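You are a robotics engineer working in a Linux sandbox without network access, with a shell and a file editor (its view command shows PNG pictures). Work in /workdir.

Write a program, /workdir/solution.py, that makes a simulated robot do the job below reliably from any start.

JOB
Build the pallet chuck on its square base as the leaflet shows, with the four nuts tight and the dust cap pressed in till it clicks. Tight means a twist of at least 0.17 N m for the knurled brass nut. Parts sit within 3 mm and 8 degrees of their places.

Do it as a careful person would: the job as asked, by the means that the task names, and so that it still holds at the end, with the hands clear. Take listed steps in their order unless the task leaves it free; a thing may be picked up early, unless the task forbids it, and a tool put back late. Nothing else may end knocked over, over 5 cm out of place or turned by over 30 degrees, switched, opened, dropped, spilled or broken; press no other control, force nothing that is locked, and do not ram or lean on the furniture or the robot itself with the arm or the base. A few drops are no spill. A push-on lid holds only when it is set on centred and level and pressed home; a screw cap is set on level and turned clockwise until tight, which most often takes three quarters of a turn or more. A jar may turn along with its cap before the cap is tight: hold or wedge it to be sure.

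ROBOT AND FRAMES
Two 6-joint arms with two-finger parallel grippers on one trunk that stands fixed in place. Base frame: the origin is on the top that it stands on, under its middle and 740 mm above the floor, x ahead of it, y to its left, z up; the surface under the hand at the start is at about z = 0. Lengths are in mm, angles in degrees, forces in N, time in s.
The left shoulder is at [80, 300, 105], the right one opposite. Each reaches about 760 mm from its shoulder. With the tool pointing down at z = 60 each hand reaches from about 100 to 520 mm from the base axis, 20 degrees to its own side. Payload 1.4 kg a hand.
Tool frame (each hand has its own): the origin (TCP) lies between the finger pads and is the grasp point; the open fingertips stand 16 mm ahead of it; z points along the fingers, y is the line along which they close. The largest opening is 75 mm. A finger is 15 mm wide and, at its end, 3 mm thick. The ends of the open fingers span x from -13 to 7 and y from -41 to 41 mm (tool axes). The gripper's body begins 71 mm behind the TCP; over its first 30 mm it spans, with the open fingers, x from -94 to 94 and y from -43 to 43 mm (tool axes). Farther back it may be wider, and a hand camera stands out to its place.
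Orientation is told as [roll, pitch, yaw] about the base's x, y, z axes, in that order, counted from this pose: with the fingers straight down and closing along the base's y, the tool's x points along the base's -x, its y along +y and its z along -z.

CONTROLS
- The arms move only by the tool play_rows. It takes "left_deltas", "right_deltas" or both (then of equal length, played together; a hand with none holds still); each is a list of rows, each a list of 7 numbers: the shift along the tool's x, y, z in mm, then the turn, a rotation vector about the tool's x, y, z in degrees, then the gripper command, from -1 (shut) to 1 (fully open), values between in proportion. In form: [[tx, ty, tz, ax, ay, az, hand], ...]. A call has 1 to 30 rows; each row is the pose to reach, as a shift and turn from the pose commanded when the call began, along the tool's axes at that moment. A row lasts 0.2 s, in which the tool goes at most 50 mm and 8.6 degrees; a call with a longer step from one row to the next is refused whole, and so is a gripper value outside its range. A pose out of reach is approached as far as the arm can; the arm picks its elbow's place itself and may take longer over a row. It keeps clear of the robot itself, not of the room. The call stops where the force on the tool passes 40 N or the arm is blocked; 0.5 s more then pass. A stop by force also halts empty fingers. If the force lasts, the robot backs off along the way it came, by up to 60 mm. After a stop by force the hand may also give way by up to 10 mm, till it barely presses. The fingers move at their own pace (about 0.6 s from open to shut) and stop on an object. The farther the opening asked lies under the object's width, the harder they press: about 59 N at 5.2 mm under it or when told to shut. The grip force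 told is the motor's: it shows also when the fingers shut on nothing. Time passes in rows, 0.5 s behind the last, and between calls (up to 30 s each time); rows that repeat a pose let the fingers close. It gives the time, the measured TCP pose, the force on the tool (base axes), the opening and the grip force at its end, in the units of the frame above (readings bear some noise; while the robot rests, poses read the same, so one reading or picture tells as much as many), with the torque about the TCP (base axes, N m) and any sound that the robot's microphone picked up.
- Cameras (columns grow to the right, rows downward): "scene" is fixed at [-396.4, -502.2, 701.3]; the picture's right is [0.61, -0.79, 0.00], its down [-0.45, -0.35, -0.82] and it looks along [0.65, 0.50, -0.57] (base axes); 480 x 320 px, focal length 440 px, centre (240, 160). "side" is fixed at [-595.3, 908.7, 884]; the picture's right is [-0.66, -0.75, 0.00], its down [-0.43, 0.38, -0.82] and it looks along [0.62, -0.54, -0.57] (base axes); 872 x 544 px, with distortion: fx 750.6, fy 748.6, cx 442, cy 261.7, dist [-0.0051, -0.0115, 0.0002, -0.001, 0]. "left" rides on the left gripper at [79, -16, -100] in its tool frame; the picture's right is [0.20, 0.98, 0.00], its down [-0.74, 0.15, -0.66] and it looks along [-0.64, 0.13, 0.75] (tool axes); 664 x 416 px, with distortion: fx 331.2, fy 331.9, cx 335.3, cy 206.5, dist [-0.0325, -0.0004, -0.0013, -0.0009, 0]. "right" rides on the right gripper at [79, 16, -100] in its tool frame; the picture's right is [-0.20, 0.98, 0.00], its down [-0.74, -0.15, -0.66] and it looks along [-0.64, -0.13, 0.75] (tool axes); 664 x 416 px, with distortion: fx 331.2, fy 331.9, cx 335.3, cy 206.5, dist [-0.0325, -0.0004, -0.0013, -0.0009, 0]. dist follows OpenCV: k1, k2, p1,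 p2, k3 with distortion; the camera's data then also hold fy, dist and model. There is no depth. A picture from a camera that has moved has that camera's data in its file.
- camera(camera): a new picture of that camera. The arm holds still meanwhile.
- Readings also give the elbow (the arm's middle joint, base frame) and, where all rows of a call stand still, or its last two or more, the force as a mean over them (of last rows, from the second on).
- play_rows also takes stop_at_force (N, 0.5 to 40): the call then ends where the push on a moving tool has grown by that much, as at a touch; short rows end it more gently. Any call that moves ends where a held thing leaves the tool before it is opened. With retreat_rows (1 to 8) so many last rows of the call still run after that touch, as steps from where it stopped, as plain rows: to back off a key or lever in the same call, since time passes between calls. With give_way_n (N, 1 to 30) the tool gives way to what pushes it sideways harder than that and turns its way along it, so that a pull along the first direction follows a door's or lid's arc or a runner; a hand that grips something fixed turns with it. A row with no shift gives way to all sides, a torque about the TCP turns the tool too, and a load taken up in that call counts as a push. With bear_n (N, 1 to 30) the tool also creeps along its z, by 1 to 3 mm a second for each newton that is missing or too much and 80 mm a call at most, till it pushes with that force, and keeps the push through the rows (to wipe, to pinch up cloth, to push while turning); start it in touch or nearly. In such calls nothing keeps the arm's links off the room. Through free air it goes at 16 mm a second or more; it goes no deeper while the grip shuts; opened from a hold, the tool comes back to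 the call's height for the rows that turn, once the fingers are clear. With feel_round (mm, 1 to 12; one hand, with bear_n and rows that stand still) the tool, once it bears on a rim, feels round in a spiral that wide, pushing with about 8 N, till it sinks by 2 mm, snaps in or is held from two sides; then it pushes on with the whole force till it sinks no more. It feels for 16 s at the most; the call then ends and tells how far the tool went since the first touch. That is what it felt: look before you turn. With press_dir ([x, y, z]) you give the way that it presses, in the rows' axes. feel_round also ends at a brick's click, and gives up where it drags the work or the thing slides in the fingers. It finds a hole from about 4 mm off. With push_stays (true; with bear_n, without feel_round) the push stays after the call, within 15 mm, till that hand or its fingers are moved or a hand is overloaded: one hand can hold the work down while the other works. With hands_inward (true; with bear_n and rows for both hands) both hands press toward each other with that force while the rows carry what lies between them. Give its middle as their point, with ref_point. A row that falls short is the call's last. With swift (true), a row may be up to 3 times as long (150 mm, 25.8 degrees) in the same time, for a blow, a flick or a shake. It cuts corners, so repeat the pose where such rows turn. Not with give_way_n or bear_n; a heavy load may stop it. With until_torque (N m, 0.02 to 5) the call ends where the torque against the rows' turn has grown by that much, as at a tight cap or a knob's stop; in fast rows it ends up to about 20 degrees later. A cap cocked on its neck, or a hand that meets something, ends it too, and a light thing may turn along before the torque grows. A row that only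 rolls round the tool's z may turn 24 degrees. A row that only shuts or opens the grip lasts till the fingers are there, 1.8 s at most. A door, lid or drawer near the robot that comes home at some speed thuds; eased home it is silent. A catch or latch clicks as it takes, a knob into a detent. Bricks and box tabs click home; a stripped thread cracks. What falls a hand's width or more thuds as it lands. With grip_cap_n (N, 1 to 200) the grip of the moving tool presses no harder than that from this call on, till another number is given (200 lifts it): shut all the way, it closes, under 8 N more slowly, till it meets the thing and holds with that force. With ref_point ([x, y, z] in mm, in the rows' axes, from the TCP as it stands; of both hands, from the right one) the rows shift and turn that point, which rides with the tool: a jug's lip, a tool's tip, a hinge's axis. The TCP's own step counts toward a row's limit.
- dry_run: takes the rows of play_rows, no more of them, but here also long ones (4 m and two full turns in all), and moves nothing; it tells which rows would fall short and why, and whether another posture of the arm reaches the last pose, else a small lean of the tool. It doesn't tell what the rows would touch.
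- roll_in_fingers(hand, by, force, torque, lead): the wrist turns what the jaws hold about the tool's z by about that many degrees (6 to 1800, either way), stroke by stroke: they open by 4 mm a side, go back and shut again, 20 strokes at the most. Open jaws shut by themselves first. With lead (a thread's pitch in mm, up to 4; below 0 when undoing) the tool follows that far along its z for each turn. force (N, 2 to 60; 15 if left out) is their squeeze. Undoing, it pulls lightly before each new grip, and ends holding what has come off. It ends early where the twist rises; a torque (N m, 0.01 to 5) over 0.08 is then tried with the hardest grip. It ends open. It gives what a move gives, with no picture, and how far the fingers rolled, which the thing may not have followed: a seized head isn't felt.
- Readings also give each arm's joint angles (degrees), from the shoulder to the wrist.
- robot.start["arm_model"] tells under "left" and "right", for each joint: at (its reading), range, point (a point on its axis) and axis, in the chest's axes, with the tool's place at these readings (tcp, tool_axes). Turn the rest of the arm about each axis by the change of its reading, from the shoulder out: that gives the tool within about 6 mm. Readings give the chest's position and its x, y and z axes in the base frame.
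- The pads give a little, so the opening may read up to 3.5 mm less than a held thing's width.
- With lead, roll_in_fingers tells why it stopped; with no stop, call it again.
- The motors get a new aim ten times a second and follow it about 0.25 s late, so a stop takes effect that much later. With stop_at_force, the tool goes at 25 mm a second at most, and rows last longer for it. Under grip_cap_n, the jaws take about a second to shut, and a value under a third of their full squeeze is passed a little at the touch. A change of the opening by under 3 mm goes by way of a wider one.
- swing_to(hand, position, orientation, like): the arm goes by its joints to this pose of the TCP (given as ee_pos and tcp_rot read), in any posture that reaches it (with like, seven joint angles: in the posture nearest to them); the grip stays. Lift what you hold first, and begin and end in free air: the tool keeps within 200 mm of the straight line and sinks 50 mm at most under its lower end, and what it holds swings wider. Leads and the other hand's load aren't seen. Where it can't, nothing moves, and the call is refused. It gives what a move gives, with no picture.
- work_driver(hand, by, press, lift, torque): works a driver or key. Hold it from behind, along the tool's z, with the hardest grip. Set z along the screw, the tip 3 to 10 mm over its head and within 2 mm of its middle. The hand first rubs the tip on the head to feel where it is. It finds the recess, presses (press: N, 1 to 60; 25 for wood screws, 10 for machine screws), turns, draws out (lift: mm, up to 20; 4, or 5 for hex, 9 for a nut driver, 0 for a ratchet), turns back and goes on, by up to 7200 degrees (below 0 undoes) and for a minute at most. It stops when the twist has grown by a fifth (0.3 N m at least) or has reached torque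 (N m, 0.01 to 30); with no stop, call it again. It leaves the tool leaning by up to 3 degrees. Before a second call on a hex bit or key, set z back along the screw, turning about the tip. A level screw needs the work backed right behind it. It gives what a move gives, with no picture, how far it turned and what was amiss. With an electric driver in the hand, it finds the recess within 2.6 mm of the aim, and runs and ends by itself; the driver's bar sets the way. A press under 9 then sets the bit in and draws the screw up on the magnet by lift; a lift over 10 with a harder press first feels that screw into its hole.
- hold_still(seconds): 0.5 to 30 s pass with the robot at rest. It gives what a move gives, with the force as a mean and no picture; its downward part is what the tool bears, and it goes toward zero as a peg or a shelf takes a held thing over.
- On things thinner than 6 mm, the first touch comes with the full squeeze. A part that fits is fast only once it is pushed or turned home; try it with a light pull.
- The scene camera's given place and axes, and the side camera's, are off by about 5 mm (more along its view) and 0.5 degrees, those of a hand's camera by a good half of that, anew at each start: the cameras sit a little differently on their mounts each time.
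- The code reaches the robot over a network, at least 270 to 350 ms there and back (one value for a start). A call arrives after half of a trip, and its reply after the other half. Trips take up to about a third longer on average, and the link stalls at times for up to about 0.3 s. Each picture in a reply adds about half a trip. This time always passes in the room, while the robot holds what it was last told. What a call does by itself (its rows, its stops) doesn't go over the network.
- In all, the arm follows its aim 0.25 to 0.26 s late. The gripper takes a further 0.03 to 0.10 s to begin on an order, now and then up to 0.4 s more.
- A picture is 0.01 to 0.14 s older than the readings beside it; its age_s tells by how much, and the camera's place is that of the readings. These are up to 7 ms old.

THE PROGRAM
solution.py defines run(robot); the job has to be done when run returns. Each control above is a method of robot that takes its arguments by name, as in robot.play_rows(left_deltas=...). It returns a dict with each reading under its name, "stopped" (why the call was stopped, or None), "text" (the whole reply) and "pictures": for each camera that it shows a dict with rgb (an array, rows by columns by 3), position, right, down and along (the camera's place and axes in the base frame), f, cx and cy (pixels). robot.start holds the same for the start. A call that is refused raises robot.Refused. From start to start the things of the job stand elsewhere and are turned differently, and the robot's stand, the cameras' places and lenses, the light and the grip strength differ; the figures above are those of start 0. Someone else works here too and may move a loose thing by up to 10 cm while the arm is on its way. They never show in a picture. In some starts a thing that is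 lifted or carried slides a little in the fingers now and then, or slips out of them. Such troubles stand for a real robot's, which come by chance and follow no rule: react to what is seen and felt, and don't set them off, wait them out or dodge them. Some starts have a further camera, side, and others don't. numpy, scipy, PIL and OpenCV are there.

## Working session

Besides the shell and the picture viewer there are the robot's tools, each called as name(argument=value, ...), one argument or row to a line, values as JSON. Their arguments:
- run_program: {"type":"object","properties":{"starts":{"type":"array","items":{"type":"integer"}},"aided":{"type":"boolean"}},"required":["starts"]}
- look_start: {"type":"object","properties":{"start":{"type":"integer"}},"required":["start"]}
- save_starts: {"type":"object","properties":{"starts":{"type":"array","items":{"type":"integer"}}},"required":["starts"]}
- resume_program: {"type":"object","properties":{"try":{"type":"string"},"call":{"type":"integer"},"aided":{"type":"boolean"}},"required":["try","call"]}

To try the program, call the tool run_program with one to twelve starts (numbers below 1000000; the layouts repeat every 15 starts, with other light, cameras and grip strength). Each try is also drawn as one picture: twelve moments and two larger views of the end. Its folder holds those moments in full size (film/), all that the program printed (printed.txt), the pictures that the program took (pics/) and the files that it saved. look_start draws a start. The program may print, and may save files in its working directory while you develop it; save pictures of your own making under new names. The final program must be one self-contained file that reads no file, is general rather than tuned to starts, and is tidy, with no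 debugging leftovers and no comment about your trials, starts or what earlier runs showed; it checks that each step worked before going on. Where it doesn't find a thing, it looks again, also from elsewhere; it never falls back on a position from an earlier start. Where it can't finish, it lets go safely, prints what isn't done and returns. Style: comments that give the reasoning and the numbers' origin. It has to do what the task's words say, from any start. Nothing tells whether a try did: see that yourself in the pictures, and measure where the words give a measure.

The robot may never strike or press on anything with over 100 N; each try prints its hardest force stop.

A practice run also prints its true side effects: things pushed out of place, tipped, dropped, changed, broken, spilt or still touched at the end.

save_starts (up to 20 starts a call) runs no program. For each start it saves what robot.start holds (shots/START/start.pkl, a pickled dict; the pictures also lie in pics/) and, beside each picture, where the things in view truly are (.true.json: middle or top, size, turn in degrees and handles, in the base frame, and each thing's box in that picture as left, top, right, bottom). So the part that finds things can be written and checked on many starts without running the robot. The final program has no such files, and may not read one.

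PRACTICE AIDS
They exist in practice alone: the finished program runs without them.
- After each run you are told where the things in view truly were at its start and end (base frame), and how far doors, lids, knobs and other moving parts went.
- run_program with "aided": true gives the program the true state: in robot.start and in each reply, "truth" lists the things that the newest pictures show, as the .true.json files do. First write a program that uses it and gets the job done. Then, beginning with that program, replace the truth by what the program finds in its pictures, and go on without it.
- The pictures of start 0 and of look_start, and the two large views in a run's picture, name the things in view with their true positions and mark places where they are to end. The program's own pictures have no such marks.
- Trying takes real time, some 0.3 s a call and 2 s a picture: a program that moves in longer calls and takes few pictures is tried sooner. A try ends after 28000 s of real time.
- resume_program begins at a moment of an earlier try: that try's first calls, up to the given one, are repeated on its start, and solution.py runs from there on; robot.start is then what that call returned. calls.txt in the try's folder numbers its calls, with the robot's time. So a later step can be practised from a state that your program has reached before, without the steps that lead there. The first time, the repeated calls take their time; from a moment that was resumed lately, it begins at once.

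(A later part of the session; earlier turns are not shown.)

```bash
cd /workdir && cat src/c_vision.py
```

```text
# -------------------------------------------------------------------------------- vision

# A finger's outline in the tool frame, with y counted from its pad.
FINGER = np.array([(-49.6, 1.4, -38), (-5.4, -.9, 13), (7.8, -.9, 13), (7.8, 1.9, 13),
                   (8.3, 6.4, -14.1), (8.6, 23.1, -55)])
FINGER_ROOT = np.array([(8.6, 25, -58), (8.6, 0, -58), (-20, 22, -71), (-20, 0, -71),
                        (-66, 0, -60)])
PALM = np.array([(x, y, z) for x in (-80, -18) for y in (-68, 68) for z in (-58, -85)])

# score: how well the model's edges run along the picture's, from -1 to 1. shown: the share
# of them that is in view. weight: the inverse covariance of the pose.
Fit = namedtuple('Fit', 'pose score shown weight')


def fingers(points, opening):
    return [(points + [0, opening / 2, 0]) * [1, side, 1] for side in (1, -1)]


class Hull:
    """A convex body that can hide edges."""

    def __init__(self, corners):
        self.faces = ConvexHull(corners).equations

    def hides(self, points, eye):
        lines = points[:, None] + unit(eye - points)[:, None] * Shape.MARCH[2:, None]
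        return ((lines @ self.faces[:, :3].T + self.faces[:, 3]).max(2) < .6).any(1)


def ramp(values, zero, one):
    return np.clip((values - zero) / (one - zero), 0, 1)


def sample(image, pixels, outside=0.):
    pixels = pixels.astype(np.float32)
    return cv2.remap(image, pixels[..., 0], pixels[..., 1], cv2.INTER_LINEAR,
                     borderValue=(outside,) * 3)


def square(half, spacing):
    """A level grid of points round the origin."""
    ticks = np.arange(-round(half / spacing), round(half / spacing) + 1) * spacing
    return np.stack(np.meshgrid(ticks, ticks, [0.], indexing='ij'), -1)[:, :, 0]


def best_of(points, scores, least, apart):
    """The points that score highest, best first, and no two of them close together."""
    while scores.max() > least:
        spot = points.reshape(-1, 3)[scores.argmax()]
        scores[norm(points - spot, axis=-1) < apart] = 0
        yield spot


class View:
    """One picture of a hand camera. pose is the camera's, and may be corrected later."""

    def __init__(self, picture, pose, wood=None):
        self.pose, self.shot = pose, None
        self.focal = picture['f'], picture.get('fy', picture['f'])
        self.centre = picture['cx'] - .5, picture['cy'] - .5  # pixel middles are whole numbers
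        self.distortion = [float(k) for k in picture.get('dist', np.zeros(5))]
        self.rgb = picture['rgb']
        self.open = np.zeros(self.rgb.shape[:2], np.float32)  # 1 where nothing is in the way
        self.open[3:-3, 3:-3] = 1
        self.wood = self.find_wood(self.tints(5), wood)

    def tints(self, stride=1):
        """log(red / green), log(green / blue) and log(green)."""
        rgb = cv2.GaussianBlur(np.float32(self.rgb), (0, 0), .8)[::stride, ::stride]
        red, green, blue = np.moveaxis(np.log(rgb + 8), 2, 0)
        return np.array([red - green, green - blue, green])

    @cached_property
    def light(self):
        """Blur acts on the light itself, so only there does an edge stay in its place."""
        return cv2.GaussianBlur(np.float32(np.linspace(0, 1, 256) ** 2.2)[self.rgb], (0, 0), .6)

    @cached_property
    def grain(self):
        return self.directions(cv2.GaussianBlur(2 * np.sqrt(np.float32(self.rgb)), (0, 0), .6))

    @cached_property
    def colours(self):
        """Soft masks, from the tints as counted from the wood's."""
        a, b, shade = self.tints() - self.wood[:, None, None]
        grey = ramp(a + b, -.1, -.22) * ramp(a, -.45, -.33)
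        return {'grey': grey, 'black': grey * ramp(shade, .1, -.6),
                'wood': ramp(abs(a + b - .03), .19, .13) * ramp(abs(a - b), .2, .12),
                'yellow': ramp(b - a, .08, .22) * ramp(b, .05, .2),
                'orange': ramp(a, .12, .25) * ramp(b, -.05, .1) * ramp(b - a, .45, .25),
                'red': ramp(a - b, .25, .45), 'teal': ramp(a, -.28, -.42)}

    @staticmethod
    def directions(image):
        """Each pixel's edge direction as a doubled angle, of length 1 for any clear edge."""
        gx, gy = cv2.Sobel(image, -1, 1, 0), cv2.Sobel(image, -1, 0, 1)
        xx, yy, xy = (gx * gx).sum(2), (gy * gy).sum(2), (gx * gy).sum(2)
        return np.dstack([yy - xx, -2 * xy]) / (xx + yy + 40)[..., None]

    def tinted(self, kind):
        """The picture to fit a kind in. A spring's coils make false edges, so for springs
        it holds only what is yellower than the wood, with the gaps filled."""
        if kind is not SPRING:
            return self
        view = copy.copy(self)
        yellow = self.light[..., 1] - self.light[..., 2] * math.exp(2.2 * self.wood[1] + .15)
        yellow = cv2.morphologyEx(np.maximum(yellow, .001), cv2.MORPH_CLOSE,
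                                  cv2.getStructuringElement(cv2.MORPH_ELLIPSE, (9, 9)))
        view.light = np.dstack([yellow] * 3)
        view.grain = self.directions(cv2.GaussianBlur(25 * view.light ** .45, (0, 0), .6))
        return view

    @staticmethod
    def find_wood(tints, known):
        """The wooden top's tint: the commonest warm one. It tells the colour cast, which
        stays for a camera, and the exposure, which doesn't."""
        tints = tints[:, :60].reshape(3, -1).T  # the rows beyond look at the wall
        warmth = tints[:, 0] + tints[:, 1]
        wood = known.copy() if known is not None else np.median(
            tints[warmth >= .6 * np.percentile(warmth, 88)], 0)
        for _ in range(6):
            near = tints[norm(tints[:, :2] - wood[:2], axis=1) < .07]
            if len(near) > 50:
                free = slice(0 if known is None else 2, 3)
                wood[free] = np.median(near, 0)[free]
        return wood

    def project(self, points):
        return self.lens(*np.moveaxis(np.float32(apply(inv(self.pose), points)), -1, 0))

    def lens(self, x, y, z):
        x, y = x / np.maximum(z, .01), y / np.maximum(z, .01)
        k1, k2, p1, p2 = self.distortion[:4]
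        r = x * x + y * y
        near = r < 3  # the lens's formula holds only about as far as the picture reaches
        gain = 1 + near * (k1 * r + k2 * r * r + 2 * (p1 * y + p2 * x))
        return np.stack([(x * gain + near * r * p2) * self.focal[0] + self.centre[0],
                         (y * gain + near * r * p1) * self.focal[1] + self.centre[1]], -1)

    def block(self, corners):
        """Leaves out what a convex body covers."""
        if apply(inv(self.pose), corners)[:, 2].min() > 0:
            hull = cv2.convexHull(self.project(corners).round().astype(np.int32))
            cv2.fillConvexPoly(self.open, hull, 0)
            cv2.polylines(self.open, [hull], True, 0, 7)

    def block_hand(self, opening):
        """Leaves out what the gripper covers; for a pose that is in the tool frame."""
        for body in (*fingers(np.vstack([FINGER, FINGER_ROOT]), opening), PALM):
            self.block(body)

    def unblocked(self):
        """The same picture with the fingers left in, for what lies between them."""
        view = copy.copy(self)
        view.light, view.grain = self.light, self.grain
        view.open = np.pad(np.ones_like(self.open[3:-3, 3:-3]), 3)
        return view

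    def edges(self, shape, pose, others=()):
        """The shape's edge rows that show in the picture, and their share of all.
        others are the (shape, pose) of what may hide them."""
        eye = self.pose[:3, 3]
        rows = shape.edges(apply(inv(pose), eye))
        points = apply(pose, rows[:, :3])
        shown = sample(self.open, self.project(points[None]))[0] > .9
        shown &= ~Stack(others).hides(points, eye)
        return rows[shown], np.average(shown, weights=rows[:, 6])

    def trace(self, rows, pose):
        """The pixels of edge rows and the edges' directions there."""
        pixels = self.project(apply(pose, rows[:, :3]))
        return pixels, unit(self.project(apply(pose, rows[:, :3] + .3 * rows[:, 3:6])) - pixels)

    def agreement(self, rows, pose, shifts, grain):
        """The score of edge rows for each of some shifts of their pose."""
        u, v = self.trace(rows, pose)[1].T
        wanted = np.float32(np.c_[u * u - v * v, 2 * u * v] * rows[:, 6:] / rows[:, 6].sum())
        points = np.float32(apply(inv(self.pose) @ pose, rows[:, :3]).T)[:, None]
        shifts = np.float32(shifts @ self.pose[:3, :3]).T[..., None]
        return np.concatenate([
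            np.tensordot(sample(grain, self.lens(*points + shifts[:, i:i + 100])), wanted)
            for i in range(0, shifts.shape[1], 100)])

    def snap(self, rows, pose, reach):
        """Looks across each edge, up to reach pixels, for the picture's own edge."""
        pixels, along = self.trace(rows, pose)
        across = along[:, ::-1] * [1, -1]
        ticks = np.arange(-reach - 1, reach + 1.1, .5)
        lines = pixels[:, None] + across[:, None] * ticks[:, None]
        light = sum(sample(self.light, lines + along[:, None] * k) for k in (-1, 0, 1)) / 3
        light /= (light.mean(1, keepdims=True) + .01) ** .75
        slope = norm(light[:, 2:] - light[:, :-2], axis=2)
        before, here, after = slope[:, :-2], slope[:, 1:-1], slope[:, 2:]
        peaks = (here > before) * (here >= after) * here
        best = np.argmax(peaks * np.exp(-.5 * (ticks[2:-2] / reach) ** 2), 1)
        before, here, after, peak = (values[np.arange(len(best)), best]
                                     for values in (before, here, after, peaks))
        offset = ticks[best + 2] + .25 * (after - before) / np.maximum(
            2 * here - before - after, 1e-6) * (peak > 0)
        return pixels + across * offset[:, None], across, ramp(peak, .04, .12) * rows[:, 6]

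    def align(self, rows, prior, spread, reaches):
        """Moves a pose till its edge rows lie on the picture's; a robust Gauss-Newton fit.
        spread: the standard deviations of the pose about prior, in its own axes."""
        pose, stiffness = prior, np.diag(np.power(spread, -2.))
        for reach in reaches:
            found, across, trust = self.snap(rows, pose, reach)
            tried = np.array([apply(pose @ step(six), rows[:, :3]) for six in .05 * np.eye(7, 6)])
            *moved, miss = ((self.project(tried) - found) * across).sum(2)
            slopes = (moved - miss).T / .05
            away, change = between(prior, pose), np.zeros(6)
            for power in (1, 1, 2, 2, 2):
                share = trust / (1 + ((miss + slopes @ change) / (.4 + reach / 4)) ** 2) ** power
                weight = slopes.T * share @ slopes
                change = -np.linalg.solve(weight + stiffness,
                                          slopes.T @ (share * miss) + stiffness @ away)
            pose = pose @ step(change)
        return pose, weight

    def fit(self, shape, pose, spread, others=(), reaches=(3, 2, 2)):
        rows, shown = self.edges(shape, pose, others)
        if len(rows) < 8:
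            return Fit(pose, 0., 0., np.zeros((6, 6)))
        pose, weight = self.align(rows, pose, spread, reaches)
        return Fit(pose, self.agreement(rows, pose, np.zeros((1, 3)), self.grain)[0],
                   shown, weight)

    def search(self, shape, poses, shifts, spread, others=(), tries=1, reaches=(3, 2, 2)):
        """Tries each pose at each shift, and fits the shape from the best few."""
        grain, starts = cv2.GaussianBlur(self.grain, (0, 0), 1.2), []
        shifts = shifts.reshape(-1, 3)
        for pose in poses:
            rows = self.edges(shape, pose, others)[0]
            if len(rows) >= 8:
                scores = self.agreement(rows, pose, shifts, grain)
                starts.append((scores.max(), shift(*shifts[scores.argmax()]) @ pose))
        starts.sort(key=lambda start: -start[0])
        return max((self.fit(shape, start, spread, others, reaches=reaches)
                    for _, start in starts[:tries]), key=lambda fit: fit.score,
                   default=Fit(poses[0], 0., 0., np.zeros((6, 6))))

    def likeness(self, bands, points, spacing):
        """How well the colours suit a part's bands at each point of a grid, from 0 to 1."""
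        likeness = 1
        for z, inner, outer, colour in bands:
            pixels = self.project(points + [0, 0, z])
            seen = sample(self.open, pixels)
            match = sample(self.colours[colour.lstrip('-')], pixels)
            radii = norm(square(outer, spacing), axis=2)
            band = np.float32((radii >= inner) & (radii <= outer))
            share, seen = (cv2.filter2D(image, -1, band / band.sum())
                           for image in (seen * abs(colour.startswith('-') - match), seen))
            likeness = likeness * share / np.maximum(seen, .5)
        return likeness

    def spots(self, kind, middle, half):
        """The places in a level square whose colours suit a part best."""
        spacing = 2 if kind.shape.radius < 25 else 3
        points = square(half + 1.5 * kind.shape.radius + 10, spacing) + middle
        likeness = self.likeness(kind.bands, points, spacing)
        size = 1 + 2 * int(max(10, kind.shape.radius / 2) / spacing)
        peaks = (likeness >= cv2.dilate(likeness, np.ones((size, size)))) & (likeness > .2)
        peaks &= abs(points - middle).max(2) <= half
        order = np.argsort(-likeness[peaks])[:kind.count + 3]
        return list(zip(points[peaks][order], likeness[peaks][order]))

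    def locate(self, kind, spot):
        """The best fit of a part that stands near a spot, at any heading."""
        far = norm(spot - self.pose[:3, 3])
        headings = range(0, kind.period or 1, 15 if kind is KEY else 6)
        return self.search(kind.shape, [shift(*spot) @ turn(z=yaw) for yaw in headings],
                           square(5 + kind.shape.radius / 8, min(1.25, far / 250)),
                           (5, 5, .7 + far / 200, .4, .4, 8), tries=2)

    def detect(self, kind):
        """Every (merit, fit) of what looks like a part of this kind on the top."""
        found = []
        middle = np.r_[self.pose[:2, 3] + 170 * unit(self.pose[:2, 2]), kind.rests]
        for spot, likeness in self.spots(kind, middle, 350):
            if norm(spot - self.pose[:3, 3]) < 560:  # a spring is 7 pixels wide there
                fit = self.locate(kind, spot)
                if fit.score > .4 and fit.shown > .4:
                    found.append((fit.score * min(1, likeness + .3), fit))
        return found


class Panel(list):
    """Views from several sides that find a part together, whichever way it lies."""

    def outlines(self, kind, middle, half):
        """The places round a point where edges suggest a large part, best first."""
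        shifts = np.vstack([square(half, 5).reshape(-1, 3) + z * UP for z in range(12, 63, 5)])
        rows = kind.shape.rims[kind.shape.rims[:, 6] > .5][::4]
        grains = [cv2.GaussianBlur(view.grain * view.open[..., None], (0, 0), 3) for view in self]
        scores = np.max([sum(view.agreement(rows, shift(*middle[:2]) @ lie, shifts, grain)
                             for view, grain in zip(self, grains)) for lie in lies(kind)], 0)
        return best_of(shifts + (*middle[:2], 0), scores, .3, 30)

    def locate(self, kind, spot, others, leaning=False):
        """The best (score, pose) of a part with its middle or its top near a spot."""
        spacing, lean = (1.5, 6 if leaning else 1.5) if small(kind) else (2.5, 6)
        shifts = spacing * (np.indices((11, 11, 17)).reshape(3, -1).T - (5, 5, 11))
        grains, starts = [cv2.GaussianBlur(view.grain, (0, 0), spacing) for view in self], []
        for lie in lies(kind, leaning):
            pose, scores = shift(*spot) @ lie, np.zeros(len(shifts))
            for view, grain in zip(self, grains):
                rows, shown = view.edges(kind.shape, pose, others)
                if len(rows) >= 8:
                    rows = rows[::1 + len(rows) // 120]
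                    scores += shown * view.agreement(rows, pose, shifts, grain)
            starts.append((scores.max(), shift(*spot + shifts[scores.argmax()]), lie))
        return max((self.fit(Stack([(kind.shape, lie)]), middle, (4, 4, 4, lean, lean, 6), others)
                    for _, middle, lie in sorted(starts, key=first)[-4:]), key=first)

    def colouring(self, kind, pose, others):
        """The share of a part's body that shows in its colour."""
        z, inner, outer, colour = kind.bands[0]
        points = np.array([apply(pose @ turn(z=yaw), ((inner + outer) / 2, 0, z * share))
                           for yaw in range(0, 360, 30) for share in (.3, .5, .7, .9)])
        seen, matched = 1., 0.
        for view in self:
            pixels = view.project(points[None])
            shown = sample(view.open, pixels) * ~Stack(others).hides(points, view.pose[:3, 3])
            seen += shown.sum()
            matched += (shown * sample(view.colours[colour], pixels)).sum()
        return matched / seen

    def fit(self, shape, pose, spread, others):
        """Pools the views' fits by their weights. One view alone cannot earn the full score."""
        for reaches in ((6, 4), (4, 3), (3, 2), (2, 2)):
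            fits = [view.fit(shape, pose, spread, others, reaches) for view in self]
            pose = pose @ step(np.linalg.solve(
                sum(fit.weight for fit in fits) + np.diag(np.power(spread, -2.)),
                sum(fit.weight @ between(pose, fit.pose) for fit in fits)))
        fits = [view.fit(shape, pose, [.5] * 6, others, (2, 2)) for view in self]
        return (sum(fit.score * fit.shown for fit in fits)
                / max(1.3, sum(fit.shown for fit in fits)), pose @ shape[0][1])


def leaf_through(views):
    """Each view with its camera's pose as now known. Its layers take 13 MB, so they are
    dropped after use."""
    for view in views:
        view.pose = view.shot.pose()
        yield view
        for layer in ('light', 'grain', 'colours'):
            vars(view).pop(layer, None)
```

```bash
cd /workdir && cat src/e_bench.py
```

```text
# --------------------------------------------------------------------------------- bench

# Swing, radius and roll of the left arm's views; with the right arm's mirrored ones they
# cover all that the arms can reach.
SURVEY = [(40, 150, 0), (40, 250, 60), (20, 350, 60), (20, 350, 0), (0, 350, 100),
          (-20, 350, 100), (-70, 300, 0), (-20, 300, -100), (-10, 350, -100)]
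ASIDES = (0, 0), (-14, 60), (10, 30)  # added to swing and radius, to see it all from elsewhere
PARKED = 55, 210, 0
# The robot's own fixed parts: the camera pole with its foot, and the arms' feet.
FIXTURES = Shape(Prism(1, 0, 75, 48), Prism(1, 0, 600, 30), Prism(1, 120, 600, 60, 0, -45, -45),
                 *(Prism(1, 0, 140, 42, 0, 60, y) for y in (300, -300)))


class Thing:
    """A part at one place, with the fits that saw it there."""

    def __init__(self, kind, pose):
        self.kind, self.pose, self.sightings = kind, pose, []
        self.rests = pose[2, 3]  # its true height; the pose takes on the cameras' errors

    @property
    def solid(self):
        return self.kind.shape, self.pose

    @property
    def fallen(self):
        return tilt_of(self.pose) > 45

    def gap(self, pose):
        return norm(self.pose[:2, 3] - pose[:2, 3])

    def note(self, view, fit):
        self.sightings.append((view.shot, inv(view.pose) @ fit.pose, fit.weight))


@lru_cache
def hand_points(arm, opening):
    """Points on the gripper's surface, its camera and its wrist, in the tool frame."""
    outline = np.array([(8.6, 23, -55), (8.3, 6.4, -14), (7.5, 3, 16), (7.5, 0, 16), (-5.4, 0, 16),
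                        (-49.6, 1.4, -38), (-49.6, 14, -38), (-5.4, 3, 16)])
    finger = np.vstack([np.linspace(a, b, 2 + int(norm(b - a) / 5))
                        for a, b in zip(outline, outline[1:])])
    palm = [(x, y, z) for x in range(-94, 7, 14) for y in range(-49, 50, 14)
            for z in (-66, -85, -105) if z == -66 or x == -94 or abs(y) == 49]
    camera = [arm.mount[:3, 3] + (x, y, z) for x, z in ((-15, -5), (12, 14), (32, -8))
              for y in (-22, 0, 22)]
    wrist = [(x, y, z) for x in (-80, -8) for y in (-36, 36) for z in (-170, -250)]
    return np.vstack([*fingers(finger, opening), palm, camera, wrist])


class Bench:
    """The two arms and what they know of the things on the top."""
    CELL, CORNER = 6, np.array([-150, -840, 0])  # of the grid that holds the clutter
    SPAN = 600  # the parts lie within 500 of the base, the next workplace's from 650 on
    SHOWS = .42  # the score from which a part counts as seen in its seat

    def __init__(self, robot):
        self.sounds = []  # of catches that took or let go
        self.arms = Arm(robot, 'left', self.sounds), Arm(robot, 'right', self.sounds)
        self.active, self.goal = self.arms[0], self.arms[0].q  # the arm at work, and where
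        self.base = None
        self.trail = []  # where a part may have got out of sight
        self.finds = []  # where such parts were found, or seemed to be
        self.loose = []  # parts that stand on the top
        self.fitted = []  # parts on the base, with their poses in its frame
        self.landmarks = []  # all things as they once stood, for the arms' calibration
        self.clutter = None  # each grid cell's distance from things that are not parts
        self.bare = None  # where the bare top was seen

    def built(self, without=None):
        return Stack([(BASE.shape, np.eye(4))]
                     + [thing.solid for thing in self.fitted if thing is not without])

    def solids(self, without=None):
        solids = [thing.solid for thing in self.loose if thing is not without]
        return solids + ([(self.built(without), self.base.pose)] if self.base else [])

    def look_up(self, grid, points):
        cells = np.moveaxis(points - self.CORNER, -1, 0) / self.CELL
        return map_coordinates(grid, cells[:grid.ndim], order=1, mode='nearest')

    def bareness(self, points):
        """How far the bare top reaches round each point."""
        return self.look_up(self.CELL * distance_transform_edt(self.bare), points)

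    def clearance(self, points, without=None):
        """How far each point is from all that stands on the top."""
        gaps = Stack([(FIXTURES, np.eye(4)), *self.solids(without)]).distance(points)
        if self.clutter is None:
            return gaps
        return np.minimum(gaps, self.look_up(self.clutter, points))

    def travel(self, arm, goal):
        """Up, across and down to a posture, no higher than it takes to pass over all."""
        if goal is None:
            raise Trouble(f'the {arm.name} arm does not reach that far')
        if arm is not self.active:
            self.park(self.active)
        self.active, self.goal = arm, goal
        self.cross(arm, goal)

    def park(self, arm):
        self.cross(arm, arm.perch(PARKED[0] * arm.side, *PARKED[1:]))

    def cross(self, arm, goal):
        body = hand_points(arm, max(arm.opening, arm.asked))
        if arm.held:
            body = np.vstack([body, apply(arm.held.pose, arm.held.kind.shape.rims[::2, :3])])
        ends, ways = (arm.flaws.tool(arm.aim), arm.flaws.tool(goal)), []
        # The leaflet is too tall to pass over; round it, the arm swings drawn in.
        drawn_in = [arm.perch(q[0], 280, .8 * q[5]) for q in (arm.aim, goal)]
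        for via, z in product(([], [q for q in drawn_in if q is not None]),
                              range(int(min(*(end[2, 3] for end in ends), 220)), 230, 12)):
            up, down = ([arm.eased(shift(z=rise) @ end) for rise in
                         np.arange(z - end[2, 3], 1, -35)[::-1]] for end in ends)
            up, down = ([end] + [q for q in leg if q is not None]
                        for end, leg in ((arm.aim, up), (goal, down)))
            points = np.array([apply(arm.flaws.tool(q), body) for q in
                               [up[-1], *arm.steps([up[-1], *via, down[-1]], 15)]])
            # Loose parts are up to 34 high, and may have been moved unseen.
            gaps = np.minimum(self.clearance(points), points[..., 2] - 24).min(1)
            if gaps.min() >= min(gaps[0], 2):  # from a tight place, any way out will do
                ways.append((min(gaps.min(), 16) - z / 100 - len(via), up, via, down))
            if gaps.min() >= 16:
                break
        if not ways:
            raise Trouble(f'the {arm.name} arm has no clear way')
        _, up, via, down = max(ways, key=first)
        if not arm.in_step:
            arm.play(up)
            arm.fall_in_step()
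            up = up[-1:]
        # The arm follows a row late, so corners and the end are held for one.
        arm.play(up[1:] + up[1:][-1:] + via + down[-1:] + down[::-1] + [goal])
        if norm((arm.tool - ends[1])[:3, 3]) > 25:  # sag and friction make 10 at the most
            raise Trouble(f'something holds the {arm.name} arm back')
        arm.hang_free()

    # ---- finding things

    def calibrate(self, rounds=1, doubt=1.):
        """Fits the arms' flaws and the landmarks' places to all sightings at once."""
        size = len(Flaws.USUAL)
        for _ in range(rounds):
            normal = np.diag(np.tile(Flaws.SPREAD, 2) ** -2)
            slope = normal @ np.concatenate([a.flaws.numbers - Flaws.USUAL for a in self.arms])
            system, moves = np.c_[normal, slope], []
            for thing in self.landmarks:
                own = sum(self.equations(thing, *seen, doubt) for seen in thing.sightings)
                move = np.linalg.solve(own[:3, :3] + 1e-6 * np.eye(3), own[:3, 3:])
                system += own[3:, 3:] - own[3:, :3] @ move  # with the thing's place eliminated
                moves.append(move)
            change = -np.linalg.solve(system[:, :-1], system[:, -1])
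            for arm, own in zip(self.arms, (change[:size], change[size:])):
                arm.flaws = arm.flaws.changed(own)
            for thing, move in zip(self.landmarks, moves):
                x, y, yaw = -move @ np.r_[change, 1]
                thing.pose = thing.pose @ shift(x, y) @ turn(z=yaw)

    def equations(self, thing, shot, seen, weight, doubt):
        """A sighting's normal equations in the thing's x, y and yaw and both arms' flaws."""
        size, pose = len(Flaws.USUAL), shot.pose() @ seen
        yaw = yaw_of(pose) - yaw_of(thing.pose)
        same = turn(z=yaw - (wrap(yaw, thing.kind.period) if thing.kind.period else 0))
        nudges = inv(seen) @ shot.nudges @ seen / .01
        table = np.zeros((6, 2 * size + 4))
        table[:2, :2], table[5, 2] = -same[:2, :2].T, -1
        column = 3 + size * self.arms.index(shot.arm)
        table[:, column:column + size] = np.c_[
            nudges[:, :3, 3], np.degrees(nudges[:, [2, 0, 1], [1, 2, 0]])].T
        table[:, -1] = miss = between(thing.pose @ same, pose)
        # Shiny, rounded edges are found less exactly than the base's and the cover's.
        doubt *= 1 if thing.kind in (BASE, COVER) else 2.5
        noise = doubt * np.array([.45, .45, .45, .12, .12, .12 if thing.kind.period else 99])
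        weight = np.linalg.inv(np.linalg.inv(weight + 1e-4 * np.eye(6)) + np.diag(noise ** 2))
        return table[:, :-1].T @ weight @ table / (1 + miss @ weight @ miss / 9)

    def viewpoint(self, arm, target, roll):
        """The nearest clear posture with this roll that has the target's surroundings in view."""
        probes = square(60, 30).reshape(-1, 3) + target
        way, options = target - arm.linkage.foot, []
        for radius in range(160, 401 if self.clutter is None else 501, 40):
            for swing in bearing(way) + np.arange(-36, 37, 9):
                q = arm.perch(swing, radius, roll, 160)
                if q is not None and abs(swing) < 95:
                    points = apply(inv(arm.flaws.tool(q)), probes)
                    shown = sample(arm.window.open, arm.window.project(points[None])).mean()
                    options.append((shown - norm(points[12] - arm.mount[:3, 3]) / 600, q))
        body = hand_points(arm, 0)
        for _, q in sorted(options, key=lambda option: -option[0]):
            if self.clearance(apply(arm.flaws.tool(q), body)).min() > 30:
                return q
        return None

    def tour(self, arm, postures):
        """A picture from each of the postures that the arm can get to."""
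        for q in postures:
            arm.asked = 0 if arm.held else 2  # shut fingers hide the least
            try:
                self.travel(arm, q)
            except Trouble as trouble:
                if arm.held:
                    raise
                print(f'Leaving out a view: {trouble}.')
                say('SKIP', trouble, q)  # dev
            else:
                yield arm.look()

    def circle(self, arm, target, rolls):
        return self.tour(arm, (self.viewpoint(arm, target, roll * arm.side) for roll in rolls))

    def sweep(self, aside, farther):
        """Pictures of the whole top."""
        return [view for arm in self.arms for view in self.tour(arm, [
            arm.perch((swing + aside) * arm.side, radius + farther, roll * arm.side)
            for swing, radius, roll in SURVEY])]

    def spot_base(self, view):
        """Looks for the base with a camera that may be off by 30 mm and 7 degrees."""
        eye = view.pose[:3, 3]
        where = (self.base.pose[:3, 3], 90) if self.base else (eye * [1, 1, 0], 450)
        for spot, _ in view.spots(BASE, *where)[:3]:
            ray = spot + 32 * UP - eye
            poses = [shift(*spot + ray * z / ray[2]) @ turn(z=yaw)
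                     for z in (-30, -15, 0, 15, 30) for yaw in range(0, 180, 15)]
            fit = view.search(BASE.shape, poses, square(9, 1.5), (20, 20, 20, 5, 5, 8),
                              tries=4, reaches=(8, 8, 6, 4, 3, 2))
            fit = max((view.fit(BASE.shape, fit.pose @ turn(z=yaw), (20, 20, 20, 5, 5, 8),
                                reaches=(6, 4, 3, 2, 2)) for yaw in (0, 90)),
                      key=lambda fit: fit.score)  # only the pockets tell these two apart
            if fit.score > .6 and fit.shown > .45:
                if not self.base:
                    self.base = Thing(BASE, upright(fit.pose, 0))
                    self.landmarks.append(self.base)
                self.base.note(view, fit)
                self.calibrate(2, doubt=20)
                self.calibrate(2)
                return

    def survey(self):
        """Finds the base, calibrates the arms on it, and then maps all else."""
        views = []
        for aside in ASIDES:
            for view in leaf_through(self.sweep(*aside)):
                self.spot_base(view)
                views.append(view)
            if self.base:
                break
        else:
            raise Hopeless('the base is nowhere to be seen')
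        for arm in self.arms[::-1]:
            middle = self.base.pose[:3, 3] + 30 * UP
            for view in leaf_through(self.circle(arm, middle, (-90, -30, 30, 90))):
                self.spot_base(view)
                views.append(view)
        for _ in range(2):  # the parts found first sharpen the calibration for the second go
            self.loose, self.landmarks = [], [self.base]
            self.gather(views, KINDS[1:])
            self.calibrate(3)
        self.chart(views)
        for aside in ASIDES[1:]:
            missing = [kind for kind in KINDS[1:] if self.missing(kind)]
            if missing:
                say('AGAIN', [kind.name for kind in missing])  # dev
                views += self.sweep(*aside)
                self.gather(views, missing)
                self.chart(views)
        say('SURVEY', [sum(s[0].arm is a for s in self.base.sightings) for a in self.arms], 'missing', [(k.name, self.missing(k)) for k in KINDS[1:] if self.missing(k)], [(t.kind.name[:3], *t.pose[:2, 3].round().astype(int), len(t.sightings)) for t in [self.base] + self.loose])  # dev

    def missing(self, kind):
        return kind.count - sum(thing.kind is kind for thing in self.loose + self.fitted)

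    def forget(self, thing):
        self.loose.remove(thing)
        self.trail = [thing.pose[:3, 3]]

    def gather(self, views, kinds):
        """Adds the parts of these kinds that show best in the views."""
        candidates, finds = [], {kind.name: [] for kind in kinds}
        for view in leaf_through(views):
            for kind in kinds:
                finds[kind.name] += [(merit, fit, view) for merit, fit in view.detect(kind)
                                     if self.base.gap(fit.pose) < self.SPAN]
        for kind in kinds:
            found = sorted(finds[kind.name], key=first, reverse=True)
            while found:
                thing, best = Thing(kind, upright(found[0][1].pose, kind.rests)), {}
                for merit, fit, view in found:
                    if thing.gap(fit.pose) < 9 and view not in best:
                        best[view] = merit
                        thing.note(view, fit)
                found = [entry for entry in found if thing.gap(entry[1].pose) >= 9]
                merit = sum(merit ** 2 for merit in list(best.values())[:3])
                if merit > .3:
                    candidates.append((merit, thing))
        for merit, thing in self.cross_check(candidates, views):
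            if self.missing(thing.kind) and not any(
                    self.overlap(thing, other) for other in [self.base] + self.loose):
                self.loose.append(thing)
                self.landmarks.append(thing)

    @staticmethod
    def cross_check(candidates, views):
        """Sifts and ranks (merit, thing): what only looks like a part, as a tray's corner
        does, fails to do so in most of the views near it."""
        scores = {thing: [] for _, thing in candidates}
        for view in leaf_through(views):
            for thing, own in scores.items():
                far = norm(view.pose[:3, 3] - thing.pose[:3, 3])
                if far < 560 and view.edges(*thing.solid)[1] > .6:
                    fit = view.tinted(thing.kind).search(thing.kind.shape, [thing.pose],
                                                         square(4, 1), (2, 2, 1, .4, .4, 5))
                    own.append((far, fit.score))
        checked = [(np.median([score for _, score in sorted(scores[thing])[:5]] or .4),
                    merit, thing) for merit, thing in candidates]
        return sorted([(merit * score ** 2, thing) for score, merit, thing in checked
                       if score > .3], key=first, reverse=True)

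    @staticmethod
    def overlap(one, other):
        small, large = sorted((one, other), key=lambda thing: thing.kind.shape.radius)
        middle = apply(inv(large.pose), small.pose[:3, 3]) * [1, 1, 0] + 4 * UP
        # The base's brass air fittings stand out by 13 mm and look like nuts.
        return large.kind.shape.distance(middle) < .6 * small.kind.shape.radius + (
            8 if large.kind is BASE else 2)

    def masked(self, kind, views):
        """The views without the known things that could be taken for a small lost part."""
        views, base = list(views), self.base.pose
        known = ([thing.solid for thing in self.loose if small(thing.kind)]
                 + [(kind.shape, base @ thing.pose) for thing in self.fitted if thing.kind is kind]
                 + [(shape, base) for shape in FITTINGS if kind is not KEY])
        for view, (shape, pose) in product(views, known if small(kind) else []):
            view.block(apply(pose, shape.rims[:, :3]))
        return views

    def suspects(self, kind, views, middle, half, levels):
        """The places round a point whose colours suit a lost part, best first."""
        _, inner, outer, colour = kind.bands[0]
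        beyond = max(kind.shape.radius, kind.shape.height / 2) + 8
        bands = (0, inner, outer, colour), (0, beyond, beyond + 8, '-' + colour)
        points = np.array([square(half, 3) + (*middle[:2], z) for z in levels])
        likeness, seen = np.zeros(points.shape[:3]), 1
        for view in leaf_through(views):
            likeness += np.array([view.likeness(bands, level, 3) for level in points])
            seen += np.array([sample(view.open, view.project(level)) for level in points])
        for level, own in zip(points, likeness):
            borne = (level[..., 2] < 25) | (self.clearance(level) < beyond)
            own *= borne & self.vacant(kind, level)
        likeness /= seen * np.where(self.bareness(points[0]) < 7, 3, 1)  # clutter has all colours
        return best_of(points, likeness, .06, beyond)

    def vacant(self, kind, points):
        """Whether a part seen with its middle at a point is not just a known look-alike."""
        known = Stack(self.solids() + [(shape, self.base.pose) for shape in FITTINGS])
        return (known.distance(points) > 2) | (kind.count == 1)

    def doubt(self, kind, pose):
        """What speaks against a find: a tray's corner fits a key block nearly as well as a
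        real one, and chance fits abound among the edges of other things."""
        middle, rims = apply(pose, [kind.shape.middle]), apply(pose, kind.shape.rims[:, :3])
        lowest = kind.shape.lowest(pose)
        if lowest < -5 or not self.vacant(kind, middle):
            return 1
        doubt = .07 * sum(norm(middle - place) < 10 for place in self.finds)  # tried in vain
        doubt += .2 * (tilt_of(pose) > 115)  # overturned, a part shows little more than a circle
        if lowest < 5 and (not small(kind) or abs(wrap(tilt_of(pose), 90)) < 12):
            return doubt + .35 * (self.bareness(middle)[0] < 4)
        # It must lie on something, or else at least lean on something.
        if Stack(self.solids()).distance(middle * [1, 1, 0] + lowest * UP)[0] < 3 and small(kind):
            return doubt + .08
        return doubt + (.2 if self.clearance(rims).min() < 4 else .3)

    def register(self, view):
        """Sets a view right by the base, if that shows in it: views differ by up to 3 mm."""
        self.base.pose = upright(self.base.pose, 0)
        fit = view.search(self.built(), [self.base.pose], square(6, .5), (3, 3, 3, .4, .4, 2))
        if fit.score > .45 and fit.shown > .3:
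            view.shot.fix = self.base.pose @ inv(fit.pose)
            view.pose = view.shot.pose()
        say('  register', fit.score, fit.shown, between(self.base.pose, fit.pose))  # dev
        return view

    def hunt(self, kind, near, seats, least):
        """The pose of a lost part within a hand's span of a point, or None if nothing there
        has the least merit. It may lie on other things, or sit in one of its seats."""
        arm = min(self.arms, key=lambda arm: norm(near - arm.linkage.foot))
        views, at_work = self.circle(arm, near, (-70, 0, 70)), self.base.gap(shift(*near)) < 150
        views = self.masked(kind, map(self.register, views) if at_work else views)
        if not views:
            return None
        panel, others = Panel(view.tinted(kind) for view in views), self.solids()

        def weigh(score, pose):
            score *= ramp(panel.colouring(kind, pose, others), .1, .3)  # steel mirrors much
            seated = score > self.SHOWS and any(self.sits(kind, pose, seat) for seat in seats)
            say('  spot', score, score - (0 if seated else self.doubt(kind, pose)), apply(pose, kind.shape.middle), tilt_of(pose), seated)  # dev
            return score - (0 if seated else self.doubt(kind, pose)), pose

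        places = [self.base.pose @ seat for seat in seats if at_work]
        found = [weigh(*panel.fit(Stack([(kind.shape, np.eye(4))]), place, [1] * 6, others))
                 for place in places]
        spots = list(islice(self.suspects(kind, views, near, 150, range(6, 95, 8)), 8))
        spots += [apply(place, kind.shape.middle) for place in places]
        if kind in (BARREL, PISTON, CAP):  # their colours abound on the base and the leaflet
            spots += islice(panel.outlines(kind, near, 150), 4)
        for spot in spots:
            if all(merit < .7 for merit, _ in found):
                found.append(weigh(*panel.locate(kind, spot, others)))
        for _, pose in sorted(found, key=first, reverse=True)[:3]:
            if small(kind) and all(merit < .55 for merit, _ in found):
                spot = apply(pose, kind.shape.middle) + 4 * UP
                score, pose = panel.locate(kind, spot, others, leaning=True)
                found.append(weigh(score - .05, pose))  # so many more poses fit better by chance
        for view in views: trace('hunt', view, [(kind.shape, max(found, key=first, default=(0, shift(*near)))[1])])  # dev
        return max([(least, None), *found], key=first)[1]

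    def sits(self, kind, pose, seat):
        """Whether a part is down in its seat, which then centres it."""
        off, (low, high) = inv(self.base.pose @ seat) @ pose, leeway(kind)
        return (norm(off[:2, 3]) < 4.5 and low < off[2, 3] < high
                and tilt_of(off) < 8 and abs(wrap(yaw_of(off), kind.period or 1)) < 8)

    def chart(self, views):
        """Maps the clutter (trays, leaflets, the neighbour's things): all the space that no
        view saw through to the wood."""
        cells = self.CORNER + self.CELL * np.moveaxis(np.indices((170, 280, 1))[..., 0], 0, -1)
        heights = self.CELL * np.arange(50)
        taken = np.ones((*cells.shape[:2], len(heights)), bool)
        seen = np.zeros(cells.shape[:2], bool)
        for view in leaf_through(views):
            # The opening drops the small brown spots in the leaflet's drawings.
            wood = cv2.morphologyEx(cv2.medianBlur(view.colours['wood'], 5), cv2.MORPH_OPEN,
                                    np.ones((9, 9))) * view.open
            seen |= sample(view.open, view.project(cells)) > .9
            for level, z in enumerate(heights[:16]):
                taken[..., level] &= sample(wood, view.project(cells + (z + 2) * UP)) < .6
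        self.bare = ~taken[..., 0]
        ground = taken[..., 0] & seen
        for arm in self.arms:  # their feet stand on plates as thin as card
            ground &= (abs(cells - arm.linkage.foot)[..., :2] > [48, 112]).any(2)
        for thing in [self.base] + self.loose:
            near = thing.kind.shape.distance(apply(inv(thing.pose), cells) * [1, 1, 0] + 4 * UP)
            ground &= near > 14
            self.bare |= (near < 8) & (thing.kind is not SEAL)  # the seal's stand stays
        ground = cv2.morphologyEx(np.uint8(ground), cv2.MORPH_OPEN, np.ones((3, 3)))
        tops = self.CELL * np.logical_and.accumulate(taken, 2).sum(2) * ground
        tops = cv2.morphologyEx(np.float32(tops), cv2.MORPH_CLOSE, np.ones((5, 5)))
        # Things are lowest on the robot's side: the leaflet faces it and leans back by 28.
        rows = np.arange(len(tops))[:, None]
        depth = rows - np.maximum.accumulate(rows * self.bare)
        depth = np.where(depth < rows, depth, distance_transform_edt(tops))  # off the top
        depth[np.flatnonzero(self.bare.sum(1) > 20)[-1]:] = len(tops)  # the wall behind it
        self.clutter = self.distances(np.minimum(tops, 25 + 1.9 * self.CELL * depth), heights)

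    def distances(self, tops, heights):
        """Each cell's distance from a relief. Tall things are mapped well enough for the
        depth inside them to count too; low ones seem up to 40 higher than they are."""
        grid = np.full((*tops.shape, len(heights)), 1e6, np.float32)
        for z in heights[heights < tops.max()]:
            level = np.float32(self.CELL * distance_transform_edt(tops <= z))[..., None]
            np.minimum(grid, level ** 2 + np.float32(heights - z) ** 2, grid)
        grid = np.sqrt(grid)
        for level, z in enumerate(heights):
            inward = self.CELL * distance_transform_edt(tops > max(z, 70))
            grid[..., level] -= np.maximum(np.minimum(inward, tops - z) - self.CELL, 0)
        return grid
```

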